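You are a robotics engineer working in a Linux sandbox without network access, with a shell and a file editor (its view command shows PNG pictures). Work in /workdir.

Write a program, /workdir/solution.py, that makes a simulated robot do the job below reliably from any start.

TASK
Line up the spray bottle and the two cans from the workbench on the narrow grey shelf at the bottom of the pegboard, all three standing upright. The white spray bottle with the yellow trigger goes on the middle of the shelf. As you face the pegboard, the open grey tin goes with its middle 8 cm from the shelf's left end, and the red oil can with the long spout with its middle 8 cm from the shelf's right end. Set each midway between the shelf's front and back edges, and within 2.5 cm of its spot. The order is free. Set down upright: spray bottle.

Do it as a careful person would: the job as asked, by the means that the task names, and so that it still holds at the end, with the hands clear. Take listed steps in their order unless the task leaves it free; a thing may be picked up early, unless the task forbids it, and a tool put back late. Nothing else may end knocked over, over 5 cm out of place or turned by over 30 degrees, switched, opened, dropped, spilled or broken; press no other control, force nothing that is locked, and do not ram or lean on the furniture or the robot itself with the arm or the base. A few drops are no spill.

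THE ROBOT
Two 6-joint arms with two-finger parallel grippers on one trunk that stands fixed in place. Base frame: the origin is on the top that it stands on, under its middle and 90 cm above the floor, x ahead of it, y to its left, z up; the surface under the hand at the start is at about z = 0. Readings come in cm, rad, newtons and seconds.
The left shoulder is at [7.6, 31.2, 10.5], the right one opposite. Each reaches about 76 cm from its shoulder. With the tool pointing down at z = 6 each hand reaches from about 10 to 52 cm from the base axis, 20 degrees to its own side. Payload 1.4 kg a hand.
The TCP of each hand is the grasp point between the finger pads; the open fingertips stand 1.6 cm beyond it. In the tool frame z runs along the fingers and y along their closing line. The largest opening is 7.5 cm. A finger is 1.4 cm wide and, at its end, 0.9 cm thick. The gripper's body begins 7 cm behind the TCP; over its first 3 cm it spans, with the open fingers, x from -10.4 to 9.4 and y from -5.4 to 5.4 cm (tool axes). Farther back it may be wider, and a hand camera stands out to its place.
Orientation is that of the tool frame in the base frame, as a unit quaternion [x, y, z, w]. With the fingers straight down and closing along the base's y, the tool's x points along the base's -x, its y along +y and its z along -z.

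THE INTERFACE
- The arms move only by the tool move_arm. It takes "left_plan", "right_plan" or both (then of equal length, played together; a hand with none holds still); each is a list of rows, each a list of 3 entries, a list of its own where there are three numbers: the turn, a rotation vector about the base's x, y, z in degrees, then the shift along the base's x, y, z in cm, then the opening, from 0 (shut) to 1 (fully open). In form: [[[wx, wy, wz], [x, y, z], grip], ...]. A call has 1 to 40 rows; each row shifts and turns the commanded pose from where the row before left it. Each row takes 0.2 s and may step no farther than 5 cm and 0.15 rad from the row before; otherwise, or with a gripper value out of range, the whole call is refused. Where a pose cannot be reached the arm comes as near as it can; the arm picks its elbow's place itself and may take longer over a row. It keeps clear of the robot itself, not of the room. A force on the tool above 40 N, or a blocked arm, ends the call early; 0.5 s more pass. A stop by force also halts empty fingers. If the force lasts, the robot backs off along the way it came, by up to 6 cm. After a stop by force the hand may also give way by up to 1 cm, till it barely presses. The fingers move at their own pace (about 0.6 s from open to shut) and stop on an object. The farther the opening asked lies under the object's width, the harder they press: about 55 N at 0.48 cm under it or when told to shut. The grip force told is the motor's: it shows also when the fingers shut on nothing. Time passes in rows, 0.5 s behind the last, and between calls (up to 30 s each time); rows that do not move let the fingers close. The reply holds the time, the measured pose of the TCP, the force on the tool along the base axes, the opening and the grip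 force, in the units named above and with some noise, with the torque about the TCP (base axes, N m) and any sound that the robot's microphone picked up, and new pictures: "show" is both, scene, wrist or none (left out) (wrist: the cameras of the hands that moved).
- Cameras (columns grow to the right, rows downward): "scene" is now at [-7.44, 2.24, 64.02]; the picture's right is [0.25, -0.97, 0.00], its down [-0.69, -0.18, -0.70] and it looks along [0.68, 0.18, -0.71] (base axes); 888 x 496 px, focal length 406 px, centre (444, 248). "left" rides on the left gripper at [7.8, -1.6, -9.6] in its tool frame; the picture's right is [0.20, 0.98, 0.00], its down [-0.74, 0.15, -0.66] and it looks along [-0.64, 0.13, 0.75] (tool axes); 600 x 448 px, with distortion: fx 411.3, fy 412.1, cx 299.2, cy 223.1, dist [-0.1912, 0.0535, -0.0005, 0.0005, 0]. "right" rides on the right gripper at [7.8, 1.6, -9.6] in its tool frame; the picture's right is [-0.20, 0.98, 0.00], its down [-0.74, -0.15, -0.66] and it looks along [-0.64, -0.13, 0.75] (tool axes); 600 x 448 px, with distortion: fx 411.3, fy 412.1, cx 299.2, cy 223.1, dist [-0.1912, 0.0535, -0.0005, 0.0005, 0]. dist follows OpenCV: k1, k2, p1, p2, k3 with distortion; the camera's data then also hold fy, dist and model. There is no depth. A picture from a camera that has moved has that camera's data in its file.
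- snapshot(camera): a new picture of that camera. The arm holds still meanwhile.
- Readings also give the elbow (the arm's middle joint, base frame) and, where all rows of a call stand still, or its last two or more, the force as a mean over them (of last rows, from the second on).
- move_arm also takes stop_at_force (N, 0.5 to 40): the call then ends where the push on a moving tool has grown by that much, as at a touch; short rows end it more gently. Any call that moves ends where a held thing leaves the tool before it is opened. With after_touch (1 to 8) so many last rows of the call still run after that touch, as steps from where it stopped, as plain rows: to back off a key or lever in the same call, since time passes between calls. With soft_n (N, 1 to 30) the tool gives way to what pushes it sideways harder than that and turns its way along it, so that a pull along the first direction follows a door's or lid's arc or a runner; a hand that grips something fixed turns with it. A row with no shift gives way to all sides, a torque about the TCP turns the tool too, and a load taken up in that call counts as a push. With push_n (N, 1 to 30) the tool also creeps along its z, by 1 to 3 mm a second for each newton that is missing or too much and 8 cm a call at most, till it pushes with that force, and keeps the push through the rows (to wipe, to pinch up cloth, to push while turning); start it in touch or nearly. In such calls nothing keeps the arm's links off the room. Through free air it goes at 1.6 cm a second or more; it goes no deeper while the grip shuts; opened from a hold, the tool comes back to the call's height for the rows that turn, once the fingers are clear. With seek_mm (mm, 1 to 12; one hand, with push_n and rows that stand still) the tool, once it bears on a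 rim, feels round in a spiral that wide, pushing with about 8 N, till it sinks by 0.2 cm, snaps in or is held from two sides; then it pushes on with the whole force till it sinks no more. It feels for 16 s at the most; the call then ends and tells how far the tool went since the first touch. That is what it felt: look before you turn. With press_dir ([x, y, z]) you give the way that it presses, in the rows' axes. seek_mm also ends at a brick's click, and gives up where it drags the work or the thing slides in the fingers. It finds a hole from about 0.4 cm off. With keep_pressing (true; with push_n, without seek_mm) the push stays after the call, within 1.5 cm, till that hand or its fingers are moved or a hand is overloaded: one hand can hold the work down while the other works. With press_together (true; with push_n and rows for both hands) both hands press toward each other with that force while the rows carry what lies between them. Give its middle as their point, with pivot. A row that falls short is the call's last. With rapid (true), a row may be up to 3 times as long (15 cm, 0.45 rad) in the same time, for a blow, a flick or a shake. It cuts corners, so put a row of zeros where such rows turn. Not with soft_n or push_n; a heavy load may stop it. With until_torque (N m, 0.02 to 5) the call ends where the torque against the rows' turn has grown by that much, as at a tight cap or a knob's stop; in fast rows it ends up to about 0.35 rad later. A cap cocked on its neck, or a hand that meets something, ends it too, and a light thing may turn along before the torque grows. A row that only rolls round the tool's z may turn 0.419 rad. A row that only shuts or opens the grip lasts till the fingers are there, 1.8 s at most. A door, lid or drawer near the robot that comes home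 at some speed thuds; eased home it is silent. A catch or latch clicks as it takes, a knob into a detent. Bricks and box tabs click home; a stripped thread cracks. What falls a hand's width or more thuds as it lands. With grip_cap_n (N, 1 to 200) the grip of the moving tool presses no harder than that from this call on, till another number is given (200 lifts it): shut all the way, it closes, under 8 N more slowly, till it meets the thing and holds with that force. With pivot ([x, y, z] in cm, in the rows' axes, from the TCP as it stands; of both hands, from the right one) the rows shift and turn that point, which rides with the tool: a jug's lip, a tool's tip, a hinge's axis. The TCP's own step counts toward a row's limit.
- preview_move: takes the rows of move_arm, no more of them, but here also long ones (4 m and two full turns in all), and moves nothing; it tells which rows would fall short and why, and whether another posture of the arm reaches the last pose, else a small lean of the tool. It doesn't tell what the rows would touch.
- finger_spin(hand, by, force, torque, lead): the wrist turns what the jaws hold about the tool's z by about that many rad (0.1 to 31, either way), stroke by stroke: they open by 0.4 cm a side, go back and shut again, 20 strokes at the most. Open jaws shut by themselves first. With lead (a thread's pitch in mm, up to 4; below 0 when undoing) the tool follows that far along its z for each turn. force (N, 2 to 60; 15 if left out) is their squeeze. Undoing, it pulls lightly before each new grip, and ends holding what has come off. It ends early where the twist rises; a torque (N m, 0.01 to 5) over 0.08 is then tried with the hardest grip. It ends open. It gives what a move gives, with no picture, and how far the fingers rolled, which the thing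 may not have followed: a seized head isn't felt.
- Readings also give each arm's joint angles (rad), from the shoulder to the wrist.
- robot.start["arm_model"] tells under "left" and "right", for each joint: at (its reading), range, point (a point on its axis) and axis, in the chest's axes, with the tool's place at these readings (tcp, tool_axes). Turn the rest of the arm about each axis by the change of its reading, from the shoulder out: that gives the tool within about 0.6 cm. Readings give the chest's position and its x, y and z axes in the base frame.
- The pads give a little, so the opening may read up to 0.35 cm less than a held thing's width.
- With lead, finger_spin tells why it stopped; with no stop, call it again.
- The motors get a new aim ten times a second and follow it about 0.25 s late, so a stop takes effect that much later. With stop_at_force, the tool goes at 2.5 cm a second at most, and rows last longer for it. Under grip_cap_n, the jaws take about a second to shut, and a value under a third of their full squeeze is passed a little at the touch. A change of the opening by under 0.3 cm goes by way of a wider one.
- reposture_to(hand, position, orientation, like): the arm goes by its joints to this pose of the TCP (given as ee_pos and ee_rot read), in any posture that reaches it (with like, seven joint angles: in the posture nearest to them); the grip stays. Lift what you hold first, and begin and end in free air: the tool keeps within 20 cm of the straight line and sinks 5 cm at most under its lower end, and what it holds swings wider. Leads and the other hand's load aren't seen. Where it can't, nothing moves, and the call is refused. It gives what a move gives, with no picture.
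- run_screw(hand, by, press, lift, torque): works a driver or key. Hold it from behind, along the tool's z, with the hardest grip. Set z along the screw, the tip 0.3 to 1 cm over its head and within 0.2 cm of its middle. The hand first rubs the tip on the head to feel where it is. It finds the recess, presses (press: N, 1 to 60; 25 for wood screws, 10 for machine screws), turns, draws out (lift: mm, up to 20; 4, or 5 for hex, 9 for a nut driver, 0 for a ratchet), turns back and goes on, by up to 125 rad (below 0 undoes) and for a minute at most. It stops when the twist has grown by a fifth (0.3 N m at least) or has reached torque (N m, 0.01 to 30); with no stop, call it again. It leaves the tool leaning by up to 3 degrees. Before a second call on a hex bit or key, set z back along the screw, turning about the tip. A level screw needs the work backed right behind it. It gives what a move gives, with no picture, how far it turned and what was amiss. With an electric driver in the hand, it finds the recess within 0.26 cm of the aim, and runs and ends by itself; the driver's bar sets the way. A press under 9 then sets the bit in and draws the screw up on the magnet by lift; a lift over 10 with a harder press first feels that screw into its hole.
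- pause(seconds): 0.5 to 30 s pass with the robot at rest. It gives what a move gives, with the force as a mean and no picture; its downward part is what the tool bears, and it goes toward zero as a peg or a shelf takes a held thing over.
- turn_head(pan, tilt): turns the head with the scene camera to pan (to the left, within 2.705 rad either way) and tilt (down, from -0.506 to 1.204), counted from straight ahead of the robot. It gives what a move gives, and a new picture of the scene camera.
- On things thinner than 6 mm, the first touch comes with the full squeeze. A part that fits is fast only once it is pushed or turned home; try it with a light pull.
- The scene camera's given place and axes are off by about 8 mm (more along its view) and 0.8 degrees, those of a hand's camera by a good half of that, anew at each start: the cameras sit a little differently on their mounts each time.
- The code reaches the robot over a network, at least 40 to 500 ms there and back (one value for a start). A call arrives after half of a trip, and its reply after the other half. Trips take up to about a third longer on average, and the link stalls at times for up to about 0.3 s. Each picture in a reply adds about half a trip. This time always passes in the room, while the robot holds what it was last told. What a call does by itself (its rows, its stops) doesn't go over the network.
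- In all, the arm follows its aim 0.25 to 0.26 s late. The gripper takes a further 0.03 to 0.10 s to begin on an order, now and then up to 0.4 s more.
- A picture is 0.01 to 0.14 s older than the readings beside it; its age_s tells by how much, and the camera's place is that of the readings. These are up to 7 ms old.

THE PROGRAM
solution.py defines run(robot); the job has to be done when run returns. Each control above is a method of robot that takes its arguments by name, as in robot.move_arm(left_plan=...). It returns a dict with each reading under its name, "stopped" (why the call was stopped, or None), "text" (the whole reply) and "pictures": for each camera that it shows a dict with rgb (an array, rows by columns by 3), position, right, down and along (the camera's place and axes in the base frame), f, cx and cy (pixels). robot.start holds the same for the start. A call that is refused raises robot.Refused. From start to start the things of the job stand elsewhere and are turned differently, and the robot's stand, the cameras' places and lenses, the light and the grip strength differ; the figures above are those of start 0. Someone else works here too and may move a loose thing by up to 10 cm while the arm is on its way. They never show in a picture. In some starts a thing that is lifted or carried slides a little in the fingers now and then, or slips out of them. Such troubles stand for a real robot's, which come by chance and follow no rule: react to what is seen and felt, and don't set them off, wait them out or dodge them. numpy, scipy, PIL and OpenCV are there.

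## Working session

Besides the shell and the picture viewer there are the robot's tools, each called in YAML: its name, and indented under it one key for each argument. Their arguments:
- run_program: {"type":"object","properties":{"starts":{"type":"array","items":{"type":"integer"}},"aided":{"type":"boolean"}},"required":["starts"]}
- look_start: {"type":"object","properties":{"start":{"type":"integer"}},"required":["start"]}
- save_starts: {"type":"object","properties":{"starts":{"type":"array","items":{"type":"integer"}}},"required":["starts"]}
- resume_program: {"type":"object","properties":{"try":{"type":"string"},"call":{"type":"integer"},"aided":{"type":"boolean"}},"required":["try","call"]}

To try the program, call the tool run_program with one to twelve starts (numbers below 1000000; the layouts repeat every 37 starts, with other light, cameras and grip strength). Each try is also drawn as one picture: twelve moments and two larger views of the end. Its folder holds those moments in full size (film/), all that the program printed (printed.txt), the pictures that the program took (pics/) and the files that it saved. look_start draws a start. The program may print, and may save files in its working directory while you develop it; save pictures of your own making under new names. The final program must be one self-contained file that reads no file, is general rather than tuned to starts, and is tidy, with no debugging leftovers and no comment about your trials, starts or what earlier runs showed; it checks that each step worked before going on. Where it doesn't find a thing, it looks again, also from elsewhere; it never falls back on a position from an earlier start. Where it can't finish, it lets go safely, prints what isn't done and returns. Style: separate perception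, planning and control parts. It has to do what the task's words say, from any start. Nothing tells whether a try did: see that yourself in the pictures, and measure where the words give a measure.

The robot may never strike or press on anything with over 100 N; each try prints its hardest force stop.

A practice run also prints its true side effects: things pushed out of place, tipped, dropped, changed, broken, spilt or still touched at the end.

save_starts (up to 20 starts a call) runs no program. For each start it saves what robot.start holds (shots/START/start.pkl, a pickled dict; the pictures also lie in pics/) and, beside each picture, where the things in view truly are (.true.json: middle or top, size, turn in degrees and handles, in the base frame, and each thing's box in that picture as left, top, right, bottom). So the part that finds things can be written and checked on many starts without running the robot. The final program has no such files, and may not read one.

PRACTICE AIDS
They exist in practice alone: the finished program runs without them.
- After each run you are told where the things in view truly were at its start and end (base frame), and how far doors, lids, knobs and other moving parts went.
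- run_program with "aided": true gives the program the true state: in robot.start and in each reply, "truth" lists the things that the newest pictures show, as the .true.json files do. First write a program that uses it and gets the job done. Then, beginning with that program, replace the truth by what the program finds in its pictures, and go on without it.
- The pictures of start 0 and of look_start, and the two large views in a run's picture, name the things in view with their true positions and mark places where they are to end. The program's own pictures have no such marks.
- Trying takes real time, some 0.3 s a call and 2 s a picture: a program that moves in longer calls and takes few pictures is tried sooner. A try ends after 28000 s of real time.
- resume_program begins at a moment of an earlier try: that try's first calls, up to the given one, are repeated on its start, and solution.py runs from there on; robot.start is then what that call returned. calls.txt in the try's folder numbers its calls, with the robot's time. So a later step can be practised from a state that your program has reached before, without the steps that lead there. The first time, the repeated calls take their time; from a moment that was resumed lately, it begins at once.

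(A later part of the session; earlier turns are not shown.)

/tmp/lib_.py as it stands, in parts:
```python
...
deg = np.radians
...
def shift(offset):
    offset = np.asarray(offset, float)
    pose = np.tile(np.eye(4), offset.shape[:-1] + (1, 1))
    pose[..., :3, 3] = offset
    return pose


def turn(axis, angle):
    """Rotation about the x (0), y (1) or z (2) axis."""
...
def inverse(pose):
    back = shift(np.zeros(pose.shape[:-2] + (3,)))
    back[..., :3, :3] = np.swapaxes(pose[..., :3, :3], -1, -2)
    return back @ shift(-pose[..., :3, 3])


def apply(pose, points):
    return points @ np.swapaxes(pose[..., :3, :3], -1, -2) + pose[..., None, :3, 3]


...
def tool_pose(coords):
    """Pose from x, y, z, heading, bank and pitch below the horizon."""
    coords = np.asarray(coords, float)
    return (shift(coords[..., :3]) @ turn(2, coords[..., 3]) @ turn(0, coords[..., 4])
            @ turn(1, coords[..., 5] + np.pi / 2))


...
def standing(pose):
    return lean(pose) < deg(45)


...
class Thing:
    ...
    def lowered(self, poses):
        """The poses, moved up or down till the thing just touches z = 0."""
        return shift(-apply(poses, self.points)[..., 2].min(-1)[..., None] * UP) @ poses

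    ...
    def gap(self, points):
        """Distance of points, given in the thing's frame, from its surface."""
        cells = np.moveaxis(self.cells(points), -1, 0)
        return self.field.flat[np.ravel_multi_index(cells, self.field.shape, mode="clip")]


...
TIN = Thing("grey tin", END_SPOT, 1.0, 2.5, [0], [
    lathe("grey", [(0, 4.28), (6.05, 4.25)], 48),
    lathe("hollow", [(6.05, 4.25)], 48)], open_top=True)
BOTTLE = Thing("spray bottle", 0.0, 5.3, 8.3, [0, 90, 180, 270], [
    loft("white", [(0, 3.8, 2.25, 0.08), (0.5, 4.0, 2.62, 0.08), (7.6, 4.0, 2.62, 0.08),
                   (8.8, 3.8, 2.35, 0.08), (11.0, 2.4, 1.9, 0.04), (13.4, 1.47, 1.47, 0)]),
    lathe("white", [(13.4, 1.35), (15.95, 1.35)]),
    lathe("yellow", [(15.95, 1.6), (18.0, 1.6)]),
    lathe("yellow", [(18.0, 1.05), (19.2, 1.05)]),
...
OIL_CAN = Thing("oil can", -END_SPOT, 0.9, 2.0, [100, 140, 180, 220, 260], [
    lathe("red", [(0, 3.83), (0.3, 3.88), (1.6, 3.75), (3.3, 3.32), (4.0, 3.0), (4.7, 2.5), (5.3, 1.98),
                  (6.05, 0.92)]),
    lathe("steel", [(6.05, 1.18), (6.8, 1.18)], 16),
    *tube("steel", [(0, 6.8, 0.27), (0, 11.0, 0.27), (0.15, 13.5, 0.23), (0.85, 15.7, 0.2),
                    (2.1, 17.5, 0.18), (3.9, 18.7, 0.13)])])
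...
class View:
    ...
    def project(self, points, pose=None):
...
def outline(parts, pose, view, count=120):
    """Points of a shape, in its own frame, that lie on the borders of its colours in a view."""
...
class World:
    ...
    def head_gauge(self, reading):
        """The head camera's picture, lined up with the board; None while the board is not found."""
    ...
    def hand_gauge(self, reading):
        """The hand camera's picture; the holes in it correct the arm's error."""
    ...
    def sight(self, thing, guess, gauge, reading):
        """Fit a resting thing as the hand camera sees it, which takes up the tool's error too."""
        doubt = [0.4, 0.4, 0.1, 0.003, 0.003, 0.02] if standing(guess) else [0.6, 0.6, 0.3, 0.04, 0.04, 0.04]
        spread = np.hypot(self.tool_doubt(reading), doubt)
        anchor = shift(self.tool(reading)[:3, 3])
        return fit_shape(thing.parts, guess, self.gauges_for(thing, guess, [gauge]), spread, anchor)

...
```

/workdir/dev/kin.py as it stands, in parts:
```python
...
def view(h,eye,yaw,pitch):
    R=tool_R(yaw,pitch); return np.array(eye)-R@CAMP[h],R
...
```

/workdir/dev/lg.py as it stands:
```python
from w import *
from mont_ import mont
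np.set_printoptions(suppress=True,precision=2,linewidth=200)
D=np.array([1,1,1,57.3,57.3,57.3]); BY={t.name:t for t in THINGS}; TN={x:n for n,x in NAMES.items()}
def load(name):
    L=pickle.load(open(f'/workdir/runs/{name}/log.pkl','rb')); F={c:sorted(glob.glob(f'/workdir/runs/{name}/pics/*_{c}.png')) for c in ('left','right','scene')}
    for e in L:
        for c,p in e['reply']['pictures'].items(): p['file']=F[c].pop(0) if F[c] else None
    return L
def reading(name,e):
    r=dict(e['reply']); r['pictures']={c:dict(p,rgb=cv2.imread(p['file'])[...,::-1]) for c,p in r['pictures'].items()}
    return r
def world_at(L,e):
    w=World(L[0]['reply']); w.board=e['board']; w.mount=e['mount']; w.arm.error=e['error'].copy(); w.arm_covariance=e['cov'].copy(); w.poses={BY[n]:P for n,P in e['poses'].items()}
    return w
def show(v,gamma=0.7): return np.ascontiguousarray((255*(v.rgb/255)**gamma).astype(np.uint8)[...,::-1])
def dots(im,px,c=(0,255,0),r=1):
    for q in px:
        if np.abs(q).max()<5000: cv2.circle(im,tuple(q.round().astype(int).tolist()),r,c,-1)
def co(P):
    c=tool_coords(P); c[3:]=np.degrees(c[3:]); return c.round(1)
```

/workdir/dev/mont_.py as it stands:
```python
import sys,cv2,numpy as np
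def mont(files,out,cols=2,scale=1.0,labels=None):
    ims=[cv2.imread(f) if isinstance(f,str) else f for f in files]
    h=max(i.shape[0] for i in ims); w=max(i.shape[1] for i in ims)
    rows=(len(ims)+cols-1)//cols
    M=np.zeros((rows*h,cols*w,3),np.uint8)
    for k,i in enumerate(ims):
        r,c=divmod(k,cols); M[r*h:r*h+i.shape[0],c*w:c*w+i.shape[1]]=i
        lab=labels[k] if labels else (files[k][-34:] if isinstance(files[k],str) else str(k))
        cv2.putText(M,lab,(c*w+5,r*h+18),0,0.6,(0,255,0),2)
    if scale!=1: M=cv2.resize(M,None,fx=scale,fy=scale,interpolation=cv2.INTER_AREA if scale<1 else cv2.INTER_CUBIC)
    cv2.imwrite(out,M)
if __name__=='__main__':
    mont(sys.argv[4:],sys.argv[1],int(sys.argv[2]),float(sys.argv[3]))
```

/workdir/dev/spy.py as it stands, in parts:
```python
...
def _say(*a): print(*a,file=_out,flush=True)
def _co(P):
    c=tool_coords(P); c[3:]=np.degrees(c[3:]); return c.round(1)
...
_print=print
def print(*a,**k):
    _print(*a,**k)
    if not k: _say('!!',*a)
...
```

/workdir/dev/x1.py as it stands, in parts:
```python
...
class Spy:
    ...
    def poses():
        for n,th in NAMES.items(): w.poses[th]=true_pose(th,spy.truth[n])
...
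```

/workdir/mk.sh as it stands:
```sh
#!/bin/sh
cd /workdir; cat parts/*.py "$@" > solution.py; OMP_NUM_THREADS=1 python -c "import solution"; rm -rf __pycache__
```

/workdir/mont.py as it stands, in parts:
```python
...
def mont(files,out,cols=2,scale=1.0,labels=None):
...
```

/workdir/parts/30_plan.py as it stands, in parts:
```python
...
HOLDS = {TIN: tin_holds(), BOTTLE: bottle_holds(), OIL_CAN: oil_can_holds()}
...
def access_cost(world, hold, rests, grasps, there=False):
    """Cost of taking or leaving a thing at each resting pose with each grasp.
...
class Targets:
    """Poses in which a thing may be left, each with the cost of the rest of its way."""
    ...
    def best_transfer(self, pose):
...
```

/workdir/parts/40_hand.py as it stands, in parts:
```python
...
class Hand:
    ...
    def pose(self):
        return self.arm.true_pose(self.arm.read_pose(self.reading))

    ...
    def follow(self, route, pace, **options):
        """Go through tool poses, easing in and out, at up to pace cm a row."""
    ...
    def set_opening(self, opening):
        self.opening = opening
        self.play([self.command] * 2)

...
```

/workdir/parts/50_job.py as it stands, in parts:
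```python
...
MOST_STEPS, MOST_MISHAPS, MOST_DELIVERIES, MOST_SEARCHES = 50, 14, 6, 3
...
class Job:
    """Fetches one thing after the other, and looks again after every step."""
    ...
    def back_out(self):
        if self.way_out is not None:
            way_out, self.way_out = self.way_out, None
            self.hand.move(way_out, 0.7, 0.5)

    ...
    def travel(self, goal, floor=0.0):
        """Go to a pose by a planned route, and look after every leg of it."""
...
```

View /workdir/runs/043_start219/film.png

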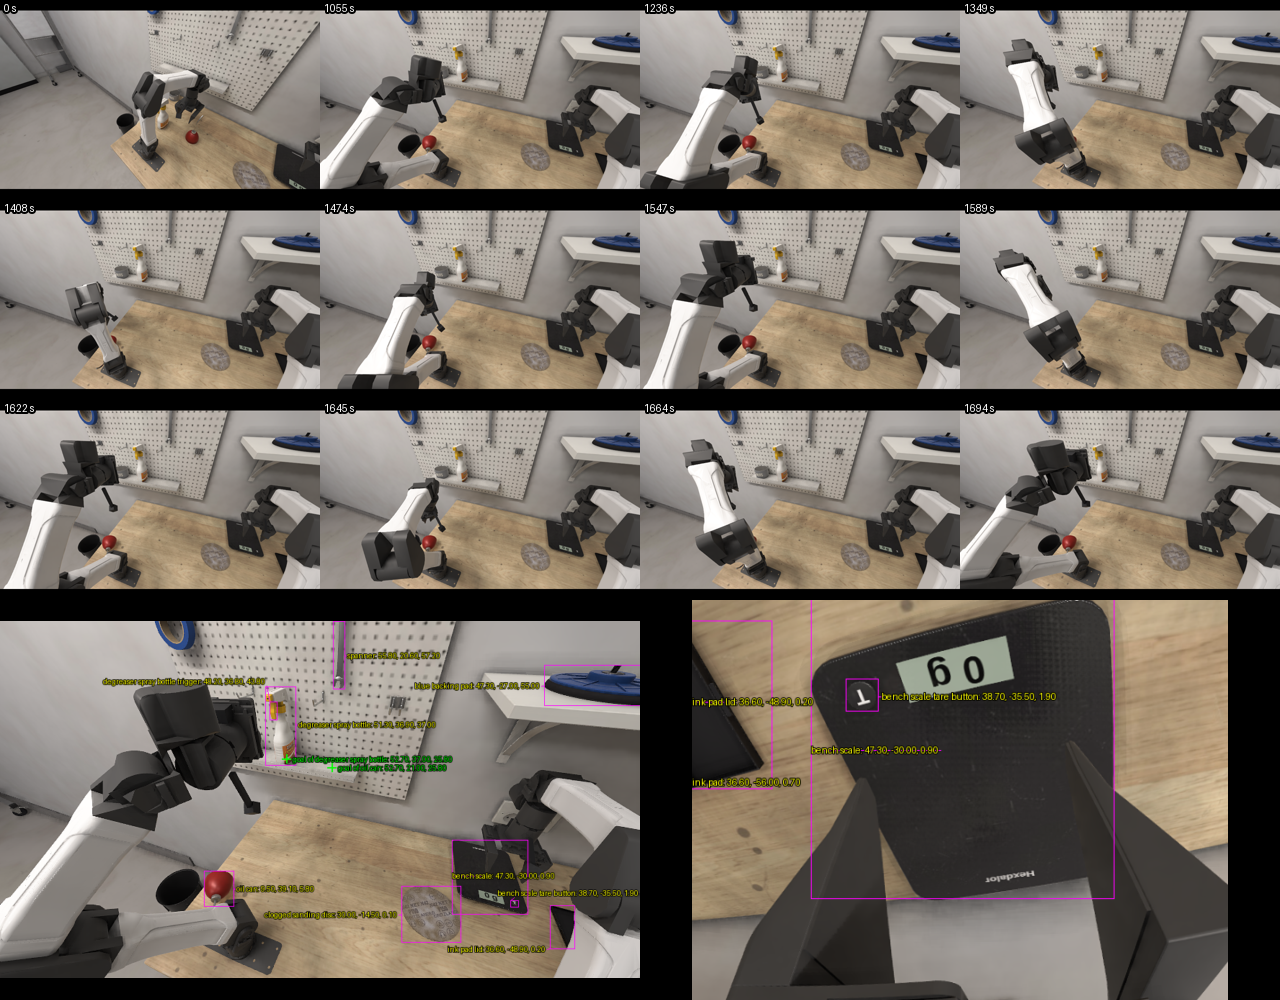

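```bash
cd /workdir && cat dev/tip.py; python - <<'E'
import cv2,glob,numpy as np
f=sorted(glob.glob('/workdir/runs/043_start219/pics/*_scene.png')); print(len(f),f[:8])
E
```

```text
# ---- dev: lay a thing on its side first
_choose2=choose_transfer; _T={'done':False}
def choose_transfer(w,things):
    if _T.get('forgot'):
        things=[t for t in things if t is _T['th']]
        if not things and _T['th'] in w.poses: raise SystemExit
        return _choose2(w,things)
    _T['done']=True; rng=_T['rng']=np.random.default_rng(int(abs(w.poses[TIN][0,3])*1000)); th=_T['th']=THINGS[rng.choice(WHICH)]
    for _ in range(30):
        st=np.eye(4) if th is BOTTLE else th.lying[rng.integers(len(th.lying))]; sp=bench_spots(w); stops=turned(sp,st,30); stops=stops[rng.permutation(len(stops))[:40]]
        if th is BOTTLE:
            _T['dir']=rng.choice([90,-90,90,-90,0,180]); ends=stops@turn(2,deg(_T['dir']))
            far=apply(ends,np.array([[26.,0,0],[14,0,0]])); ok=(apply(inverse(w.board),far[:,0])[:,1]<12)&(apply(inverse(w.board),far[:,0])[:,0]<-3)&(np.linalg.norm(far[:,0]-w.arm.foot,axis=1)>11)
            for o in (TIN,OIL_CAN): ok&=np.linalg.norm(far-w.poses[o][:3,3],axis=2).min(1)>13
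            stops=stops[ok]
            if not len(stops): continue
        t=Targets(w,th,stops,3*Space(w,0,th).exposure(stops)+rng.uniform(0,40,len(stops))); t.holds=t.holds[:1]; p=t.best_transfer(w.poses[th])
        if p and p.cost<200: break
    _say('== transfer',p.thing.name,'cost %.0f'%p.cost,_co(w.poses[p.thing]@p.grasp),'->',_co(p.target@p.grasp)); return p
_rel=Job.release
def _release(self):
    if _T.get('forgot'): return _rel(self)
    _T['forgot']=True; th=self.transfer.thing
    if th is BOTTLE:
        P=self.world.poses[th]; F=P@turn(2,deg(_T['dir']))@shift([2.3 if _T['dir']%180 else 3.8,0,0]); T=self.hand.pose
        try: self.hand.follow([shift([0,0,.8])@F@turn(1,deg(a))@inverse(F)@T for a in np.linspace(2,26 if _T['dir']%180 else 34,8)],0.8)
        except Mishap: pass
        self.hand.set_opening(7.5); self.grip=None; self.way_out=self.hand.pose@shift([0,0,-5])
    else: _rel(self)
    self.back_out(); del self.world.poses[th]
Job.release=_release
MOST_MISHAPS=7
_run2=run
def run(robot):
    try: _run2(robot)
    except SystemExit: pass
146 ['/workdir/runs/043_start219/pics/232_scene.png', '/workdir/runs/043_start219/pics/233_scene.png', '/workdir/runs/043_start219/pics/236_scene.png', '/workdir/runs/043_start219/pics/238_scene.png', '/workdir/runs/043_start219/pics/240_scene.png', '/workdir/runs/043_start219/pics/242_scene.png', '/workdir/runs/043_start219/pics/245_scene.png', '/workdir/runs/043_start219/pics/247_scene.png']
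```

```bash
cd /workdir && cat > dev/tip2.py <<'E'

# ---- dev: lay a thing on its side first (MODES picks the kind of pose)
_choose2=choose_transfer; _T={}
def _wanted(w,th,P):
    old=w.poses[th]; w.poses[th]=P
    c=[(access_cost(w,h,P[None],h.grasps,there=True)[0]+h.costs).min() for h in HOLDS[th]]; w.poses[th]=old
    return int(np.argmin(c)) if np.isfinite(c).any() else -1
def choose_transfer(w,things):
    if _T.get('forgot'):
        th=_T['th']
        if th in w.poses and standing(w.poses[th]) and _T.get('lay'): raise SystemExit
        _T['lay']=True
        return _choose2(w,[t for t in things if t is th])
    rng=_T['rng']=np.random.default_rng(int(abs(w.poses[TIN][0,3])*1000)); mode=_T['mode']=MODES[rng.integers(len(MODES))]; th=_T['th']=BOTTLE if mode in('tail','shallow') else OIL_CAN
    B=inverse(w.board); p=None
    for _ in range(400):
        if th is BOTTLE:
            stop=w.board@shift([rng.uniform(-28,-9),rng.uniform(-32,2),0])@turn(2,rng.uniform(0,6.28)); d=_T['dir']=rng.choice([90,-90])
            F=stop@turn(2,deg(d))@shift([2.6,0,0]); end=F@turn(1,deg(95))@inverse(F)@stop; pts=apply(end,th.outline); b=apply(B,pts)
            if b[:,0].max()>0 or b[:,1].max()>9 or any(o.gap(apply(inverse(w.poses[o]),pts)).min()<6 for o in (TIN,OIL_CAN)): continue
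            if _wanted(w,th,th.lowered(end))!={'shallow':3,'tail':4}[mode]: continue
            holds=HOLDS[th][:1]
        else:
            a=rng.choice([-1,1])*(np.pi/2+rng.normal(0,.15)) if mode=='wall' else rng.uniform(0,6.28)
            stop=w.board@shift([rng.uniform(-15,-9) if mode=='wall' else rng.uniform(-32,-8),rng.uniform(-30,-5),0])@turn(2,a)@th.lying[rng.integers(5)]
            pts=np.vstack([apply(stop,th.outline),apply(shift([9.*(mode=='wall'),0,0])@stop,th.outline)])
            if any(o.gap(apply(inverse(w.poses[o]),pts)).min()<7 for o in (TIN,BOTTLE)): continue
            holds=HOLDS[th][1:2]
        t=Targets(w,th,stop[None],np.zeros(1)); t.holds=holds; p=t.best_transfer(w.poses[th])
        if p and p.cost<200: break
        p=None
    _say('== setup',mode,p and _co(p.target@p.grasp)); _print('setup',mode,bool(p))
    if p is None: raise SystemExit
    return p
_rel=Job.release
def _release(self):
    if _T.get('forgot'): return _rel(self)
    _T['forgot']=True; th=self.transfer.thing; w=self.world
    if th is BOTTLE:
        P=w.poses[th]; F=P@turn(2,deg(_T['dir']))@shift([2.3,0,0]); T=self.hand.pose
        try: self.hand.follow([shift([0,0,.8])@F@turn(1,deg(a))@inverse(F)@T for a in np.linspace(2,26,8)],0.8)
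        except Mishap: pass
        self.hand.set_opening(7.5); self.grip=None; self.way_out=self.hand.pose@shift([0,0,-5])
    else: _rel(self)
    self.back_out()
    if _T['mode']=='wall':
        with suppress(Mishap):
            c=apply(w.poses[th],np.array([0,0,3.3]))[0]; to=apply(w.board,np.array([-6.6,0,0]))[0][0]
            self.hand.set_opening(4.0); self.travel(tool_pose([c[0]-8,c[1],4.2,0,0,deg(36)]))
            self.way_out=self.hand.pose; self.hand.follow([tool_pose([to,c[1],4.2,0,0,deg(36)])],0.6,stop_at_force=20)
        self.back_out()
    w.poses.pop(th,None)
Job.release=_release
MOST_MISHAPS=4; MOST_SEARCHES=1
_run2=run
def run(robot):
    try: _run2(robot)
    except SystemExit: pass
E
echo "MODES=['wall','open']" > /tmp/m.py; ./mk.sh dev/spy.py /tmp/m.py dev/tip2.py
```

```text
(no output)
```

run_program:
  starts: [1,8,12,19,24,30]
  aided: true

```text
start 1: the program ran to its end; ended at 160 s after 67 calls; force stops 0; side effects: none; picture: runs/044_start1/film.png
truly, at the start (base frame, cm): degreaser spray bottle middle [31.9, 17.1, 11.2], turned 0.0 degrees; pegboard shelf top [47.7, 32.0, 25.8], turned -90.0 degrees; nut tin middle [44.0, 29.2, 3.0], turned 88.0 degrees; oil can middle [49.3, 7.3, 9.4], turned 174.0 degrees; bench scale middle [42.3, -35.0, 0.9], turned -90.0 degrees; clogged sanding disc middle [25.0, -19.5, 0.1], turned -60.0 degrees; bench scale tare button middle [33.7, -40.5, 1.9], slid to -0.0 (shut 0.0, open 0.2); degreaser spray bottle trigger middle [28.8, 17.1, 18.0], turned to -0.0 degrees (shut 0.0, open 20.0); ink pad lid middle [31.6, -53.9, 0.2], turned to 180.0 degrees (shut 0.0, open 180.0); ink pad middle [31.6, -61.0, 0.7], turned 0.0 degrees; blue backing pad middle [42.3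, -32.0, 55.0], turned 30.0 degrees
truly, at the end (base frame, cm): degreaser spray bottle middle [31.9, 17.1, 11.2], turned 0.0 degrees; pegboard shelf top [47.7, 32.0, 25.8], turned -90.0 degrees; nut tin middle [44.0, 29.2, 3.0], turned 88.0 degrees; oil can middle [46.6, 6.0, 9.4], turned 163.0 degrees; bench scale middle [42.3, -35.0, 0.9], turned -90.0 degrees; clogged sanding disc middle [25.0, -19.5, 0.1], turned -60.0 degrees; bench scale tare button middle [33.7, -40.5, 1.9], slid to -0.0 (shut 0.0, open 0.2); degreaser spray bottle trigger middle [28.8, 17.1, 18.0], turned to -0.0 degrees (shut 0.0, open 20.0); masking tape middle [50.2, 63.8, 61.8], turned 79.0 degrees
truly, parts that move: bench scale tare button slides from 0 (shut) to 2 (open) mm: -0 at the start, -0 to -0 on the way, -0 at the end; degreaser spray bottle trigger turns from 0 (shut) to 20 (open) degrees: -0 at the start, -0 to -0 on the way, -0 at the end; ink pad lid turns from 0 (shut) to 180 (open) degrees: 180 at the start, 180 to 180 on the way, 180 at the end; socket switch turns from -7 (shut) to 7 (open) degrees: -7 at the start, -7 to -7 on the way, -7 at the end; second socket switch turns from -7 (shut) to 7 (open) degrees: 7 at the start, 7 to 7 on the way, 7 at the end
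setup open True
Looking again: a move ended early (stopped in row 8 (left hand): the held thing left the tool; the commanded pose is now the measured one).
Looking again: the oil can is not in the fingers.
Looking again: the oil can is not where it was thought to be.
setup wall False

start 8: the program ran to its end; ended at 14 s after 7 calls; force stops 0; side effects: none; picture: runs/044_start8/film.png
truly, at the start (base frame, cm): degreaser spray bottle middle [36.2, 15.5, 11.2], turned 0.0 degrees; pegboard shelf top [47.7, 22.0, 25.8], turned -90.0 degrees; nut tin middle [35.5, 28.6, 3.0], turned 3.0 degrees; oil can middle [25.6, -6.8, 9.4], turned 171.0 degrees; clogged sanding disc middle [25.0, -29.5, 0.1], turned -60.0 degrees; bench scale middle [42.3, -45.0, 0.9], turned -90.0 degrees; bench scale tare button middle [33.7, -50.5, 1.9], slid to -0.0 (shut 0.0, open 0.2); degreaser spray bottle trigger middle [33.1, 15.5, 18.0], turned to -0.0 degrees (shut 0.0, open 20.0); ink pad lid middle [31.6, -63.9, 0.2], turned to 180.0 degrees (shut 0.0, open 180.0); blue backing pad middle [42.3, -42.0, 55.0], turned 30.0 degrees
truly, at the end (base frame, cm): degreaser spray bottle middle [36.2, 15.5, 11.2], turned 0.0 degrees; pegboard shelf top [47.7, 22.0, 25.8], turned -90.0 degrees; nut tin middle [35.5, 28.6, 3.0], turned 3.0 degrees; oil can middle [25.6, -6.8, 9.4], turned 171.0 degrees; clogged sanding disc middle [25.0, -29.5, 0.1], turned -60.0 degrees; bench scale middle [42.3, -45.0, 0.9], turned -90.0 degrees; bench scale tare button middle [33.7, -50.5, 1.9], slid to -0.0 (shut 0.0, open 0.2); degreaser spray bottle trigger middle [33.1, 15.5, 18.0], turned to -0.0 degrees (shut 0.0, open 20.0); ink pad lid middle [31.6, -63.9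, 0.2], turned to 180.0 degrees (shut 0.0, open 180.0); masking tape middle [50.2, 53.8, 61.8], turned 79.0 degrees
truly, parts that move: bench scale tare button slides from 0 (shut) to 2 (open) mm: -0 at the start, -0 to -0 on the way, -0 at the end; degreaser spray bottle trigger turns from 0 (shut) to 20 (open) degrees: -0 at the start, -0 to -0 on the way, -0 at the end; ink pad lid turns from 0 (shut) to 180 (open) degrees: 180 at the start, 180 to 180 on the way, 180 at the end
setup wall False

start 12: the program ran to its end; ended at 463 s after 183 calls; force stops 0; side effects: oil can tipped; picture: runs/044_start12/film.png
truly, at the start (base frame, cm): degreaser spray bottle middle [44.8, 29.9, 11.2], turned 0.0 degrees; pegboard shelf top [52.7, 37.0, 25.8], turned -90.0 degrees; nut tin middle [44.1, 41.2, 3.0], turned 86.0 degrees; oil can middle [38.1, 14.9, 9.4], turned -107.0 degrees; bench scale tare button middle [38.7, -35.5, 1.9], slid to -0.0 (shut 0.0, open 0.2); bench scale middle [47.3, -30.0, 0.9], turned -90.0 degrees; clogged sanding disc middle [30.0, -14.5, 0.1], turned -60.0 degrees; ink pad lid middle [36.6, -48.9, 0.2], turned to 180.0 degrees (shut 0.0, open 180.0); ink pad middle [36.6, -56.0, 0.7], turned 0.0 degrees; degreaser spray bottle trigger middle [41.7, 29.9, 18.0], turned to -0.0 degrees (shut 0.0, open 20.0); measuring jug middle [47.8, -69.0, 7.3], turned -120.0 degrees
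truly, at the end (base frame, cm): degreaser spray bottle middle [44.8, 29.9, 11.2], turned 0.0 degrees; pegboard shelf top [52.7, 37.0, 25.8], turned -90.0 degrees; nut tin middle [44.1, 41.2, 3.0], turned 86.0 degrees; oil can middle [51.0, 8.3, 1.8], turned 67.0 degrees; bench scale tare button middle [38.7, -35.5, 1.9], slid to -0.0 (shut 0.0, open 0.2); bench scale middle [47.3, -30.0, 0.9], turned -90.0 degrees; socket switch middle [58.4, -35.5, 18.7], turned to -7.0 degrees (shut -7.0, open 7.0); clogged sanding disc middle [30.0, -14.5, 0.1], turned -60.0 degrees; ink pad lid middle [36.6, -48.9, 0.2], turned to 180.0 degrees (shut 0.0, open 180.0); degreaser spray bottle trigger middle [41.7, 29.9, 18.0], turned to -0.0 degrees (shut 0.0, open 20.0); ink pad middle [36.6, -56.0, 0.7], turned 0.0 degrees; measuring jug middle [47.8, -69.0, 7.3], turned -120.0 degrees; blue backing pad middle [47.3, -27.0, 55.0], turned 30.0 degrees
truly, parts that move: bench scale tare button slides from 0 (shut) to 2 (open) mm: -0 at the start, -0 to -0 on the way, -0 at the end; ink pad lid turns from 0 (shut) to 180 (open) degrees: 180 at the start, 180 to 180 on the way, 180 at the end; degreaser spray bottle trigger turns from 0 (shut) to 20 (open) degrees: -0 at the start, -0 to -0 on the way, -0 at the end; socket switch turns from -7 (shut) to 7 (open) degrees: -7 at the start, -7 to -7 on the way, -7 at the end; second socket switch turns from -7 (shut) to 7 (open) degrees: 7 at the start, 7 to 7 on the way, 7 at the end
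setup wall True
Looking again: the hand camera does not show the oil can.
Looking again: the hand camera does not show the oil can.
Looking again: the hand camera does not show the oil can.
Looking again: the hand camera does not show the oil can.
Not done: the grey tin does not stand on its spot.
Not done: the spray bottle does not stand on its spot.
Not done: the oil can does not stand on its spot.

start 19: the program crashed; ended at 61 s after 19 calls; force stops 0; side effects: none; picture: runs/044_start19/film.png
truly, at the start (base frame, cm): degreaser spray bottle middle [31.6, 20.1, 11.2], turned 0.0 degrees; pegboard shelf top [52.7, 22.0, 25.8], turned -90.0 degrees; nut tin middle [47.0, 26.9, 3.0], turned 98.0 degrees; oil can middle [46.4, 2.5, 9.4], turned 167.0 degrees; degreaser spray bottle trigger middle [28.5, 20.1, 18.0], turned to -0.0 degrees (shut 0.0, open 20.0); clogged sanding disc middle [30.0, -29.5, 0.1], turned -60.0 degrees; bench scale middle [47.3, -45.0, 0.9], turned -90.0 degrees
truly, at the end (base frame, cm): degreaser spray bottle middle [31.6, 20.1, 11.2], turned 0.0 degrees; pegboard shelf top [52.7, 22.0, 25.8], turned -90.0 degrees; nut tin middle [47.0, 26.9, 3.0], turned 98.0 degrees; oil can middle [46.4, 2.5, 9.4], turned 167.0 degrees; clogged sanding disc middle [30.0, -29.5, 0.1], turned -60.0 degrees; bench scale middle [47.3, -45.0, 0.9], turned -90.0 degrees; degreaser spray bottle trigger middle [28.5, 20.1, 18.0], turned to -0.0 degrees (shut 0.0, open 20.0); spanner middle [55.8, 5.6, 57.2], turned 168.0 degrees; masking tape middle [55.2, 53.8, 61.8], turned 79.0 degrees
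truly, parts that move: degreaser spray bottle trigger turns from 0 (shut) to 20 (open) degrees: -0 at the start, -0 to -0 on the way, -0 at the end; ink pad lid turns from 0 (shut) to 180 (open) degrees: 180 at the start, 180 to 180 on the way, 180 at the end
Traceback (most recent call last):
  File "solution.py", line 2156, in run
    try: _run2(robot)
         ~~~~~^^^^^^^
  File "solution.py", line 2096, in run
    try: _run(_Spy(robot))
         ~~~~^^^^^^^^^^^^^
  File "solution.py", line 2022, in run
    job.run()
    ~~~~~~~^^
  File "solution.py", line 2006, in run
    if not self.advance():
           ~~~~~~~~~~~~^^
  File "solution.py", line 1990, in advance
    self.transfer, self.deliveries = self.next_transfer(), 0
                                     ~~~~~~~~~~~~~~~~~~^^
  File "solution.py", line 1981, in next_transfer
    transfer = choose_transfer(self.world, [thing for thing in things if thing in self.world.poses])
  File "solution.py", line 2113, in choose_transfer
    rng=_T['rng']=np.random.default_rng(int(abs(w.poses[TIN][0,3])*1000)); mode=_T['mode']=MODES[rng.integers(len(MODES))]; th=_T['th']=BOTTLE if mode in('tail','shallow') else OIL_CAN
                                                ~~~~~~~^^^^^
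KeyError: <<run_path>.Thing object at 0x7f2f81de4d70>

start 24: the program ran to its end; ended at 17 s after 7 calls; force stops 0; side effects: none; picture: runs/044_start24/film.png
truly, at the start (base frame, cm): degreaser spray bottle middle [38.4, 17.0, 11.2], turned 0.0 degrees; pegboard shelf top [52.7, 27.0, 25.8], turned -90.0 degrees; nut tin middle [38.9, 33.8, 3.0], turned -6.0 degrees; oil can middle [50.0, 11.0, 9.4], turned 9.0 degrees; degreaser spray bottle trigger middle [35.3, 17.0, 18.0], turned to -0.0 degrees (shut 0.0, open 20.0); bench scale middle [47.3, -40.0, 0.9], turned -90.0 degrees; clogged sanding disc middle [30.0, -24.5, 0.1], turned -60.0 degrees; bench scale tare button middle [38.7, -45.5, 1.9], slid to -0.0 (shut 0.0, open 0.2); socket switch middle [58.4, -45.5, 18.7], turned to -7.0 degrees (shut -7.0, open 7.0); ink pad lid middle [36.6, -58.9, 0.2], turned to 180.0 degrees (shut 0.0, open 180.0); rubber stamp middle [26.8, -63.0, 3.9], turned -90.0 degrees; ink pad middle [36.6, -66.0, 0.7], turned 0.0 degrees; blue backing pad middle [47.3, -37.0, 55.0], turned 30.0 degrees
truly, at the end (base frame, cm): degreaser spray bottle middle [38.4, 17.0, 11.2], turned 0.0 degrees; pegboard shelf top [52.7, 27.0, 25.8], turned -90.0 degrees; nut tin middle [38.9, 33.8, 3.0], turned -6.0 degrees; oil can middle [50.0, 11.0, 9.4], turned 9.0 degrees; bench scale middle [47.3, -40.0, 0.9], turned -90.0 degrees; clogged sanding disc middle [30.0, -24.5, 0.1], turned -60.0 degrees; bench scale tare button middle [38.7, -45.5, 1.9], slid to -0.0 (shut 0.0, open 0.2); socket switch middle [58.4, -45.5, 18.7], turned to -7.0 degrees (shut -7.0, open 7.0); degreaser spray bottle trigger middle [35.3, 17.0, 18.0], turned to -0.0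 degrees (shut 0.0, open 20.0); masking tape middle [55.2, 58.8, 61.8], turned 79.0 degrees
truly, parts that move: degreaser spray bottle trigger turns from 0 (shut) to 20 (open) degrees: -0 at the start, -0 to -0 on the way, -0 at the end; bench scale tare button slides from 0 (shut) to 2 (open) mm: -0 at the start, -0 to -0 on the way, -0 at the end; socket switch turns from -7 (shut) to 7 (open) degrees: -7 at the start, -7 to -7 on the way, -7 at the end; ink pad lid turns from 0 (shut) to 180 (open) degrees: 180 at the start, 180 to 180 on the way, 180 at the end
setup open False

start 30: the program ran to its end; ended at 167 s after 82 calls; force stops 0; side effects: oil can tipped; picture: runs/044_start30/film.png
truly, at the start (base frame, cm): degreaser spray bottle middle [28.5, 18.5, 11.2], turned 0.0 degrees; pegboard shelf top [47.7, 32.0, 25.8], turned -90.0 degrees; nut tin middle [34.4, 36.6, 3.0], turned -98.0 degrees; oil can middle [42.6, -1.3, 9.4], turned 165.0 degrees; bench scale middle [42.3, -35.0, 0.9], turned -90.0 degrees; clogged sanding disc middle [25.0, -19.5, 0.1], turned -60.0 degrees; bench scale tare button middle [33.7, -40.5, 1.9], slid to -0.0 (shut 0.0, open 0.2); degreaser spray bottle trigger middle [25.4, 18.5, 18.0], turned to -0.0 degrees (shut 0.0, open 20.0); blue backing pad middle [42.3, -32.0, 55.0], turned 30.0 degrees
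truly, at the end (base frame, cm): degreaser spray bottle middle [28.5, 18.5, 11.2], turned 0.0 degrees; pegboard shelf top [47.7, 32.0, 25.8], turned -90.0 degrees; nut tin middle [34.4, 36.6, 3.0], turned -98.0 degrees; oil can middle [26.1, 5.4, 1.8], turned -54.0 degrees; bench scale middle [42.3, -35.0, 0.9], turned -90.0 degrees; clogged sanding disc middle [25.0, -19.5, 0.1], turned -60.0 degrees; bench scale tare button middle [33.7, -40.5, 1.9], slid to -0.0 (shut 0.0, open 0.2); degreaser spray bottle trigger middle [25.4, 18.5, 18.0], turned to -0.0 degrees (shut 0.0, open 20.0); masking tape middle [50.2, 63.8, 61.8], turned 79.0 degrees; blue backing pad middle [42.3, -32.0, 55.0], turned 30.0 degrees
truly, parts that move: bench scale tare button slides from 0 (shut) to 2 (open) mm: -0 at the start, -0 to -0 on the way, -0 at the end; degreaser spray bottle trigger turns from 0 (shut) to 20 (open) degrees: -0 at the start, -0 to -0 on the way, -0 at the end
setup open True
Looking again: the hand camera does not show the oil can.
```

```bash
cd /workdir && for s in 12 30; do echo "## $s"; grep -n "== \|search oil\|sight oil\|!!" runs/044_start$s/log.txt | cut -c1-150 | tail -n +6 | head -16; done; cd dev; cat > a9.py <<'E'
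from lg import *
ims=[]
for name in sys.argv[1:]:
    L=load(name); ks=[k for k,e in enumerate(L) if 'left' in e['reply']['pictures'] and e['tag'].startswith('advance/pick') and k+1<len(L) and 'survey' in L[k+1]['tag'] and e.get('grip') is None]
    for k in ks[:1]:
        e=L[k]; r=reading(name,e); w=world_at(L,e); w.arm.error=L[k+1]['error']; th=BY[e['thing']]; P=w.poses[th]
        g=w.hand_gauge(r); f=w.sight(th,P,g,r); im=show(g.view)
        for Q,c in((P,(255,0,0)),(f.pose,(0,255,0))): dots(im,g.view.project(apply(Q,outline(th.parts,Q,g.view).points)),c)
        ims.append(im); print(name,k,f.quality,f.seen)
        j=max(j for j in range(k) if 'scene' in L[j]['reply']['pictures'] and L[j]['tag'].endswith('survey/look')); r=reading(name,L[j]); g=w.head_gauge(r); im=show(g.view)
        px=g.view.project(apply(P,outline(th.parts,P,g.view).points)); c=px.mean(0).astype(int); im2=cv2.resize(im[c[1]-56:c[1]+56,c[0]-75:c[0]+75],None,fx=4,fy=4,interpolation=cv2.INTER_CUBIC); dots(im2,(px-c+[75.4,56.4])*4,(255,0,0)); ims.append(im2)
mont(ims,'/tmp/a.png',2)
E
OMP_NUM_THREADS=1 python a9.py 044_start12 044_start30
```

```text
## 12
149:      search oil q0.86 s1.00 err [ 0.17 -0.17 -0.03] tilt 103.4/102 yaw -12 true [51.0, 8.3, 1.8] 25.1s
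150:== transfer oil can cost 186 [ 50.9   8.3   2.7 -46.1  20.2  39.7] -> [  39.     1.5    8.4 -150.     0.   144. ]
174:      sight oil q0.59 s0.78 err [ 0.01 -0.33 -0.2 ] tilt 104.5/102 yaw -12 true [51.0, 8.3, 1.8] 0.2s
180:      sight oil q0.42 s0.77 err [-0.03 -0.42  0.32] tilt 101.0/102 yaw -14 true [51.0, 8.3, 1.8] 0.5s
181:!! Looking again: the hand camera does not show the oil can.
203:== transfer oil can cost 201 [ 50.8   8.3   2.8 -45.8  20.7  40.2] -> [  39.     1.5    8.4 -150.     0.   144. ]
228:      sight oil q0.61 s0.79 err [-0.14 -0.34 -0.  ] tilt 102.8/102 yaw -12 true [51.0, 8.3, 1.8] 0.2s
233:      sight oil q0.48 s0.77 err [-0.22 -0.41  0.13] tilt 101.7/102 yaw -12 true [51.0, 8.3, 1.8] 0.2s
238:      sight oil q0.43 s0.54 err [-0.22 -0.6   0.16] tilt 101.4/102 yaw -12 true [51.0, 8.3, 1.8] 0.2s
239:!! Looking again: the hand camera does not show the oil can.
261:== transfer oil can cost 218 [ 50.8   8.3   2.9 -45.8  20.7  40.7] -> [  39.     1.5    8.4 -150.     0.   144. ]
286:      sight oil q0.56 s0.91 err [-0.16 -0.38  0.29] tilt 101.7/102 yaw -12 true [51.0, 8.3, 1.8] 0.2s
293:      sight oil q0.49 s0.78 err [-0.15 -0.23  0.33] tilt 101.1/102 yaw -12 true [51.0, 8.3, 1.8] 0.3s
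297:      sight oil q0.44 s0.57 err [ 0.18 -0.18  0.3 ] tilt 101.5/102 yaw -14 true [51.0, 8.3, 1.8] 0.2s
298:!! Looking again: the hand camera does not show the oil can.
320:== transfer oil can cost 237 [ 50.7   8.2   2.9 -45.6  20.8  41. ] -> [  39.     1.5    8.4 -150.     0.   144. ]
## 30
117:      search oil q0.73 s1.00 err [-6.29 -1.03  7.55] tilt 0.0/102 yaw 63 true [26.1, 5.4, 1.8] 1.1s
118:== transfer oil can cost 21 [ 18.6   4.3   9.5 -36.4   0.   15. ] -> [46.8 15.9 35.3 30.2  0.  15. ]
137:      sight oil q0.12 s0.46 err [-6.2  -0.89  7.62] tilt 0.0/102 yaw 63 true [26.1, 5.4, 1.8] 0.2s
138:!! Looking again: the hand camera does not show the oil can.
044_start12 87 0.5414638377543135 0.8363636363636364
044_start30 71 0.11399008273496763 0.47272727272727266
```

View /tmp/a.png

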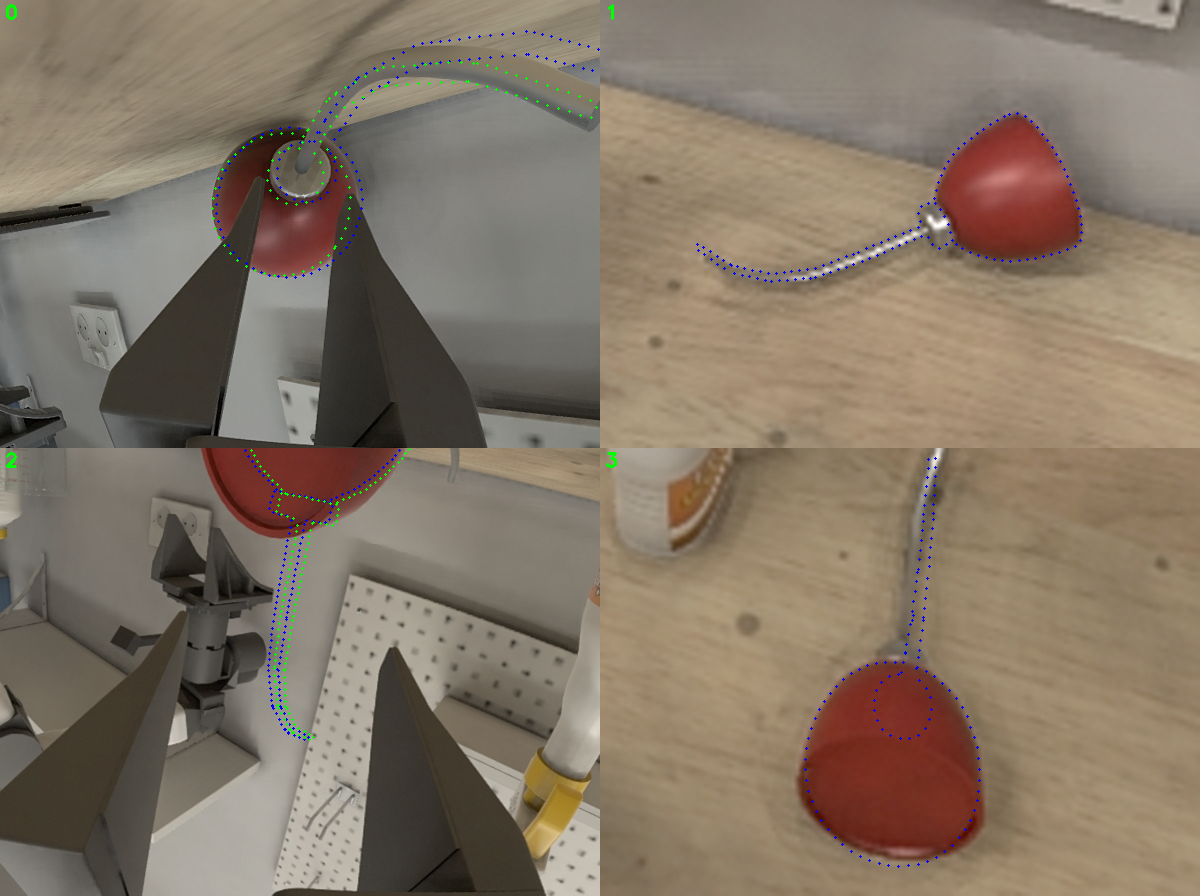

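```bash
cd /workdir && ls && ls dev dev/bak && wc -l parts/*.py solution.py dev/bak/final_041.py && diff -rq parts dev/bak/parts_041
```

```text
dev
log.txt
mk.sh
mont.py
parts
pics
runs
shots
solution.py
start0
tab.py
v
dev:
a1.py
a2.py
a3.py
a4.py
a5.py
a6.py
a7.py
a8.py
a9.py
bak
cam.py
chk.py
d1.py
e1.py
e2.py
e3.py
ed.py
errs.pkl
ex.sh
f1.py
f2.py
fm.py
g1.py
g2.py
h1.py
h2.py
h3.py
h4.py
hc.py
he.py
hj.py
hj2.py
hs.py
hv1.py
hv2.py
kin.py
lat.py
lg.py
m0.py
m1.py
mont_.py
o1.py
off.py
p1.py
p10.py
p11.py
p12.py
p13.py
p14.py
p15.py
p16.py
p17.py
p18.py
p19.py
p2.py
p20.py
p21.py
p22.py
p3.py
p4.py
p5.py
p6.py
p7.py
p8.py
p9.py
q1.py
q2.py
q3.py
q4.py
q5.py
r1.py
r2.py
r3.py
rp.py
s1.py
s2.py
s3.py
s4.py
s5.py
s6.py
s7.py
s8.py
sag.py
sm.py
spy.py
t1.py
t2.py
t3.py
t4.py
t5.py
t6.py
t7.py
t8.py
t9.py
tin.py
tip.py
tip2.py
v1.py
vis.py
w.py
why.py
x1.py
x2.py
z1.py
z2.py
z3.py
z4.py
z5.py
z6.py
z7.py
z8.py
z9.py

dev/bak:
final_038.py
final_041.py
parts_016
parts_020
parts_023
parts_027
parts_028
parts_031
parts_036
parts_037
parts_041
   434 parts/10_base.py
   185 parts/20_see.py
   243 parts/22_fit.py
   262 parts/24_world.py
   517 parts/30_plan.py
   108 parts/40_hand.py
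   278 parts/50_job.py
  2157 solution.py
  2005 dev/bak/final_041.py
  6189 total
Files parts/10_base.py and dev/bak/parts_041/10_base.py differ
Files parts/30_plan.py and dev/bak/parts_041/30_plan.py differ
```

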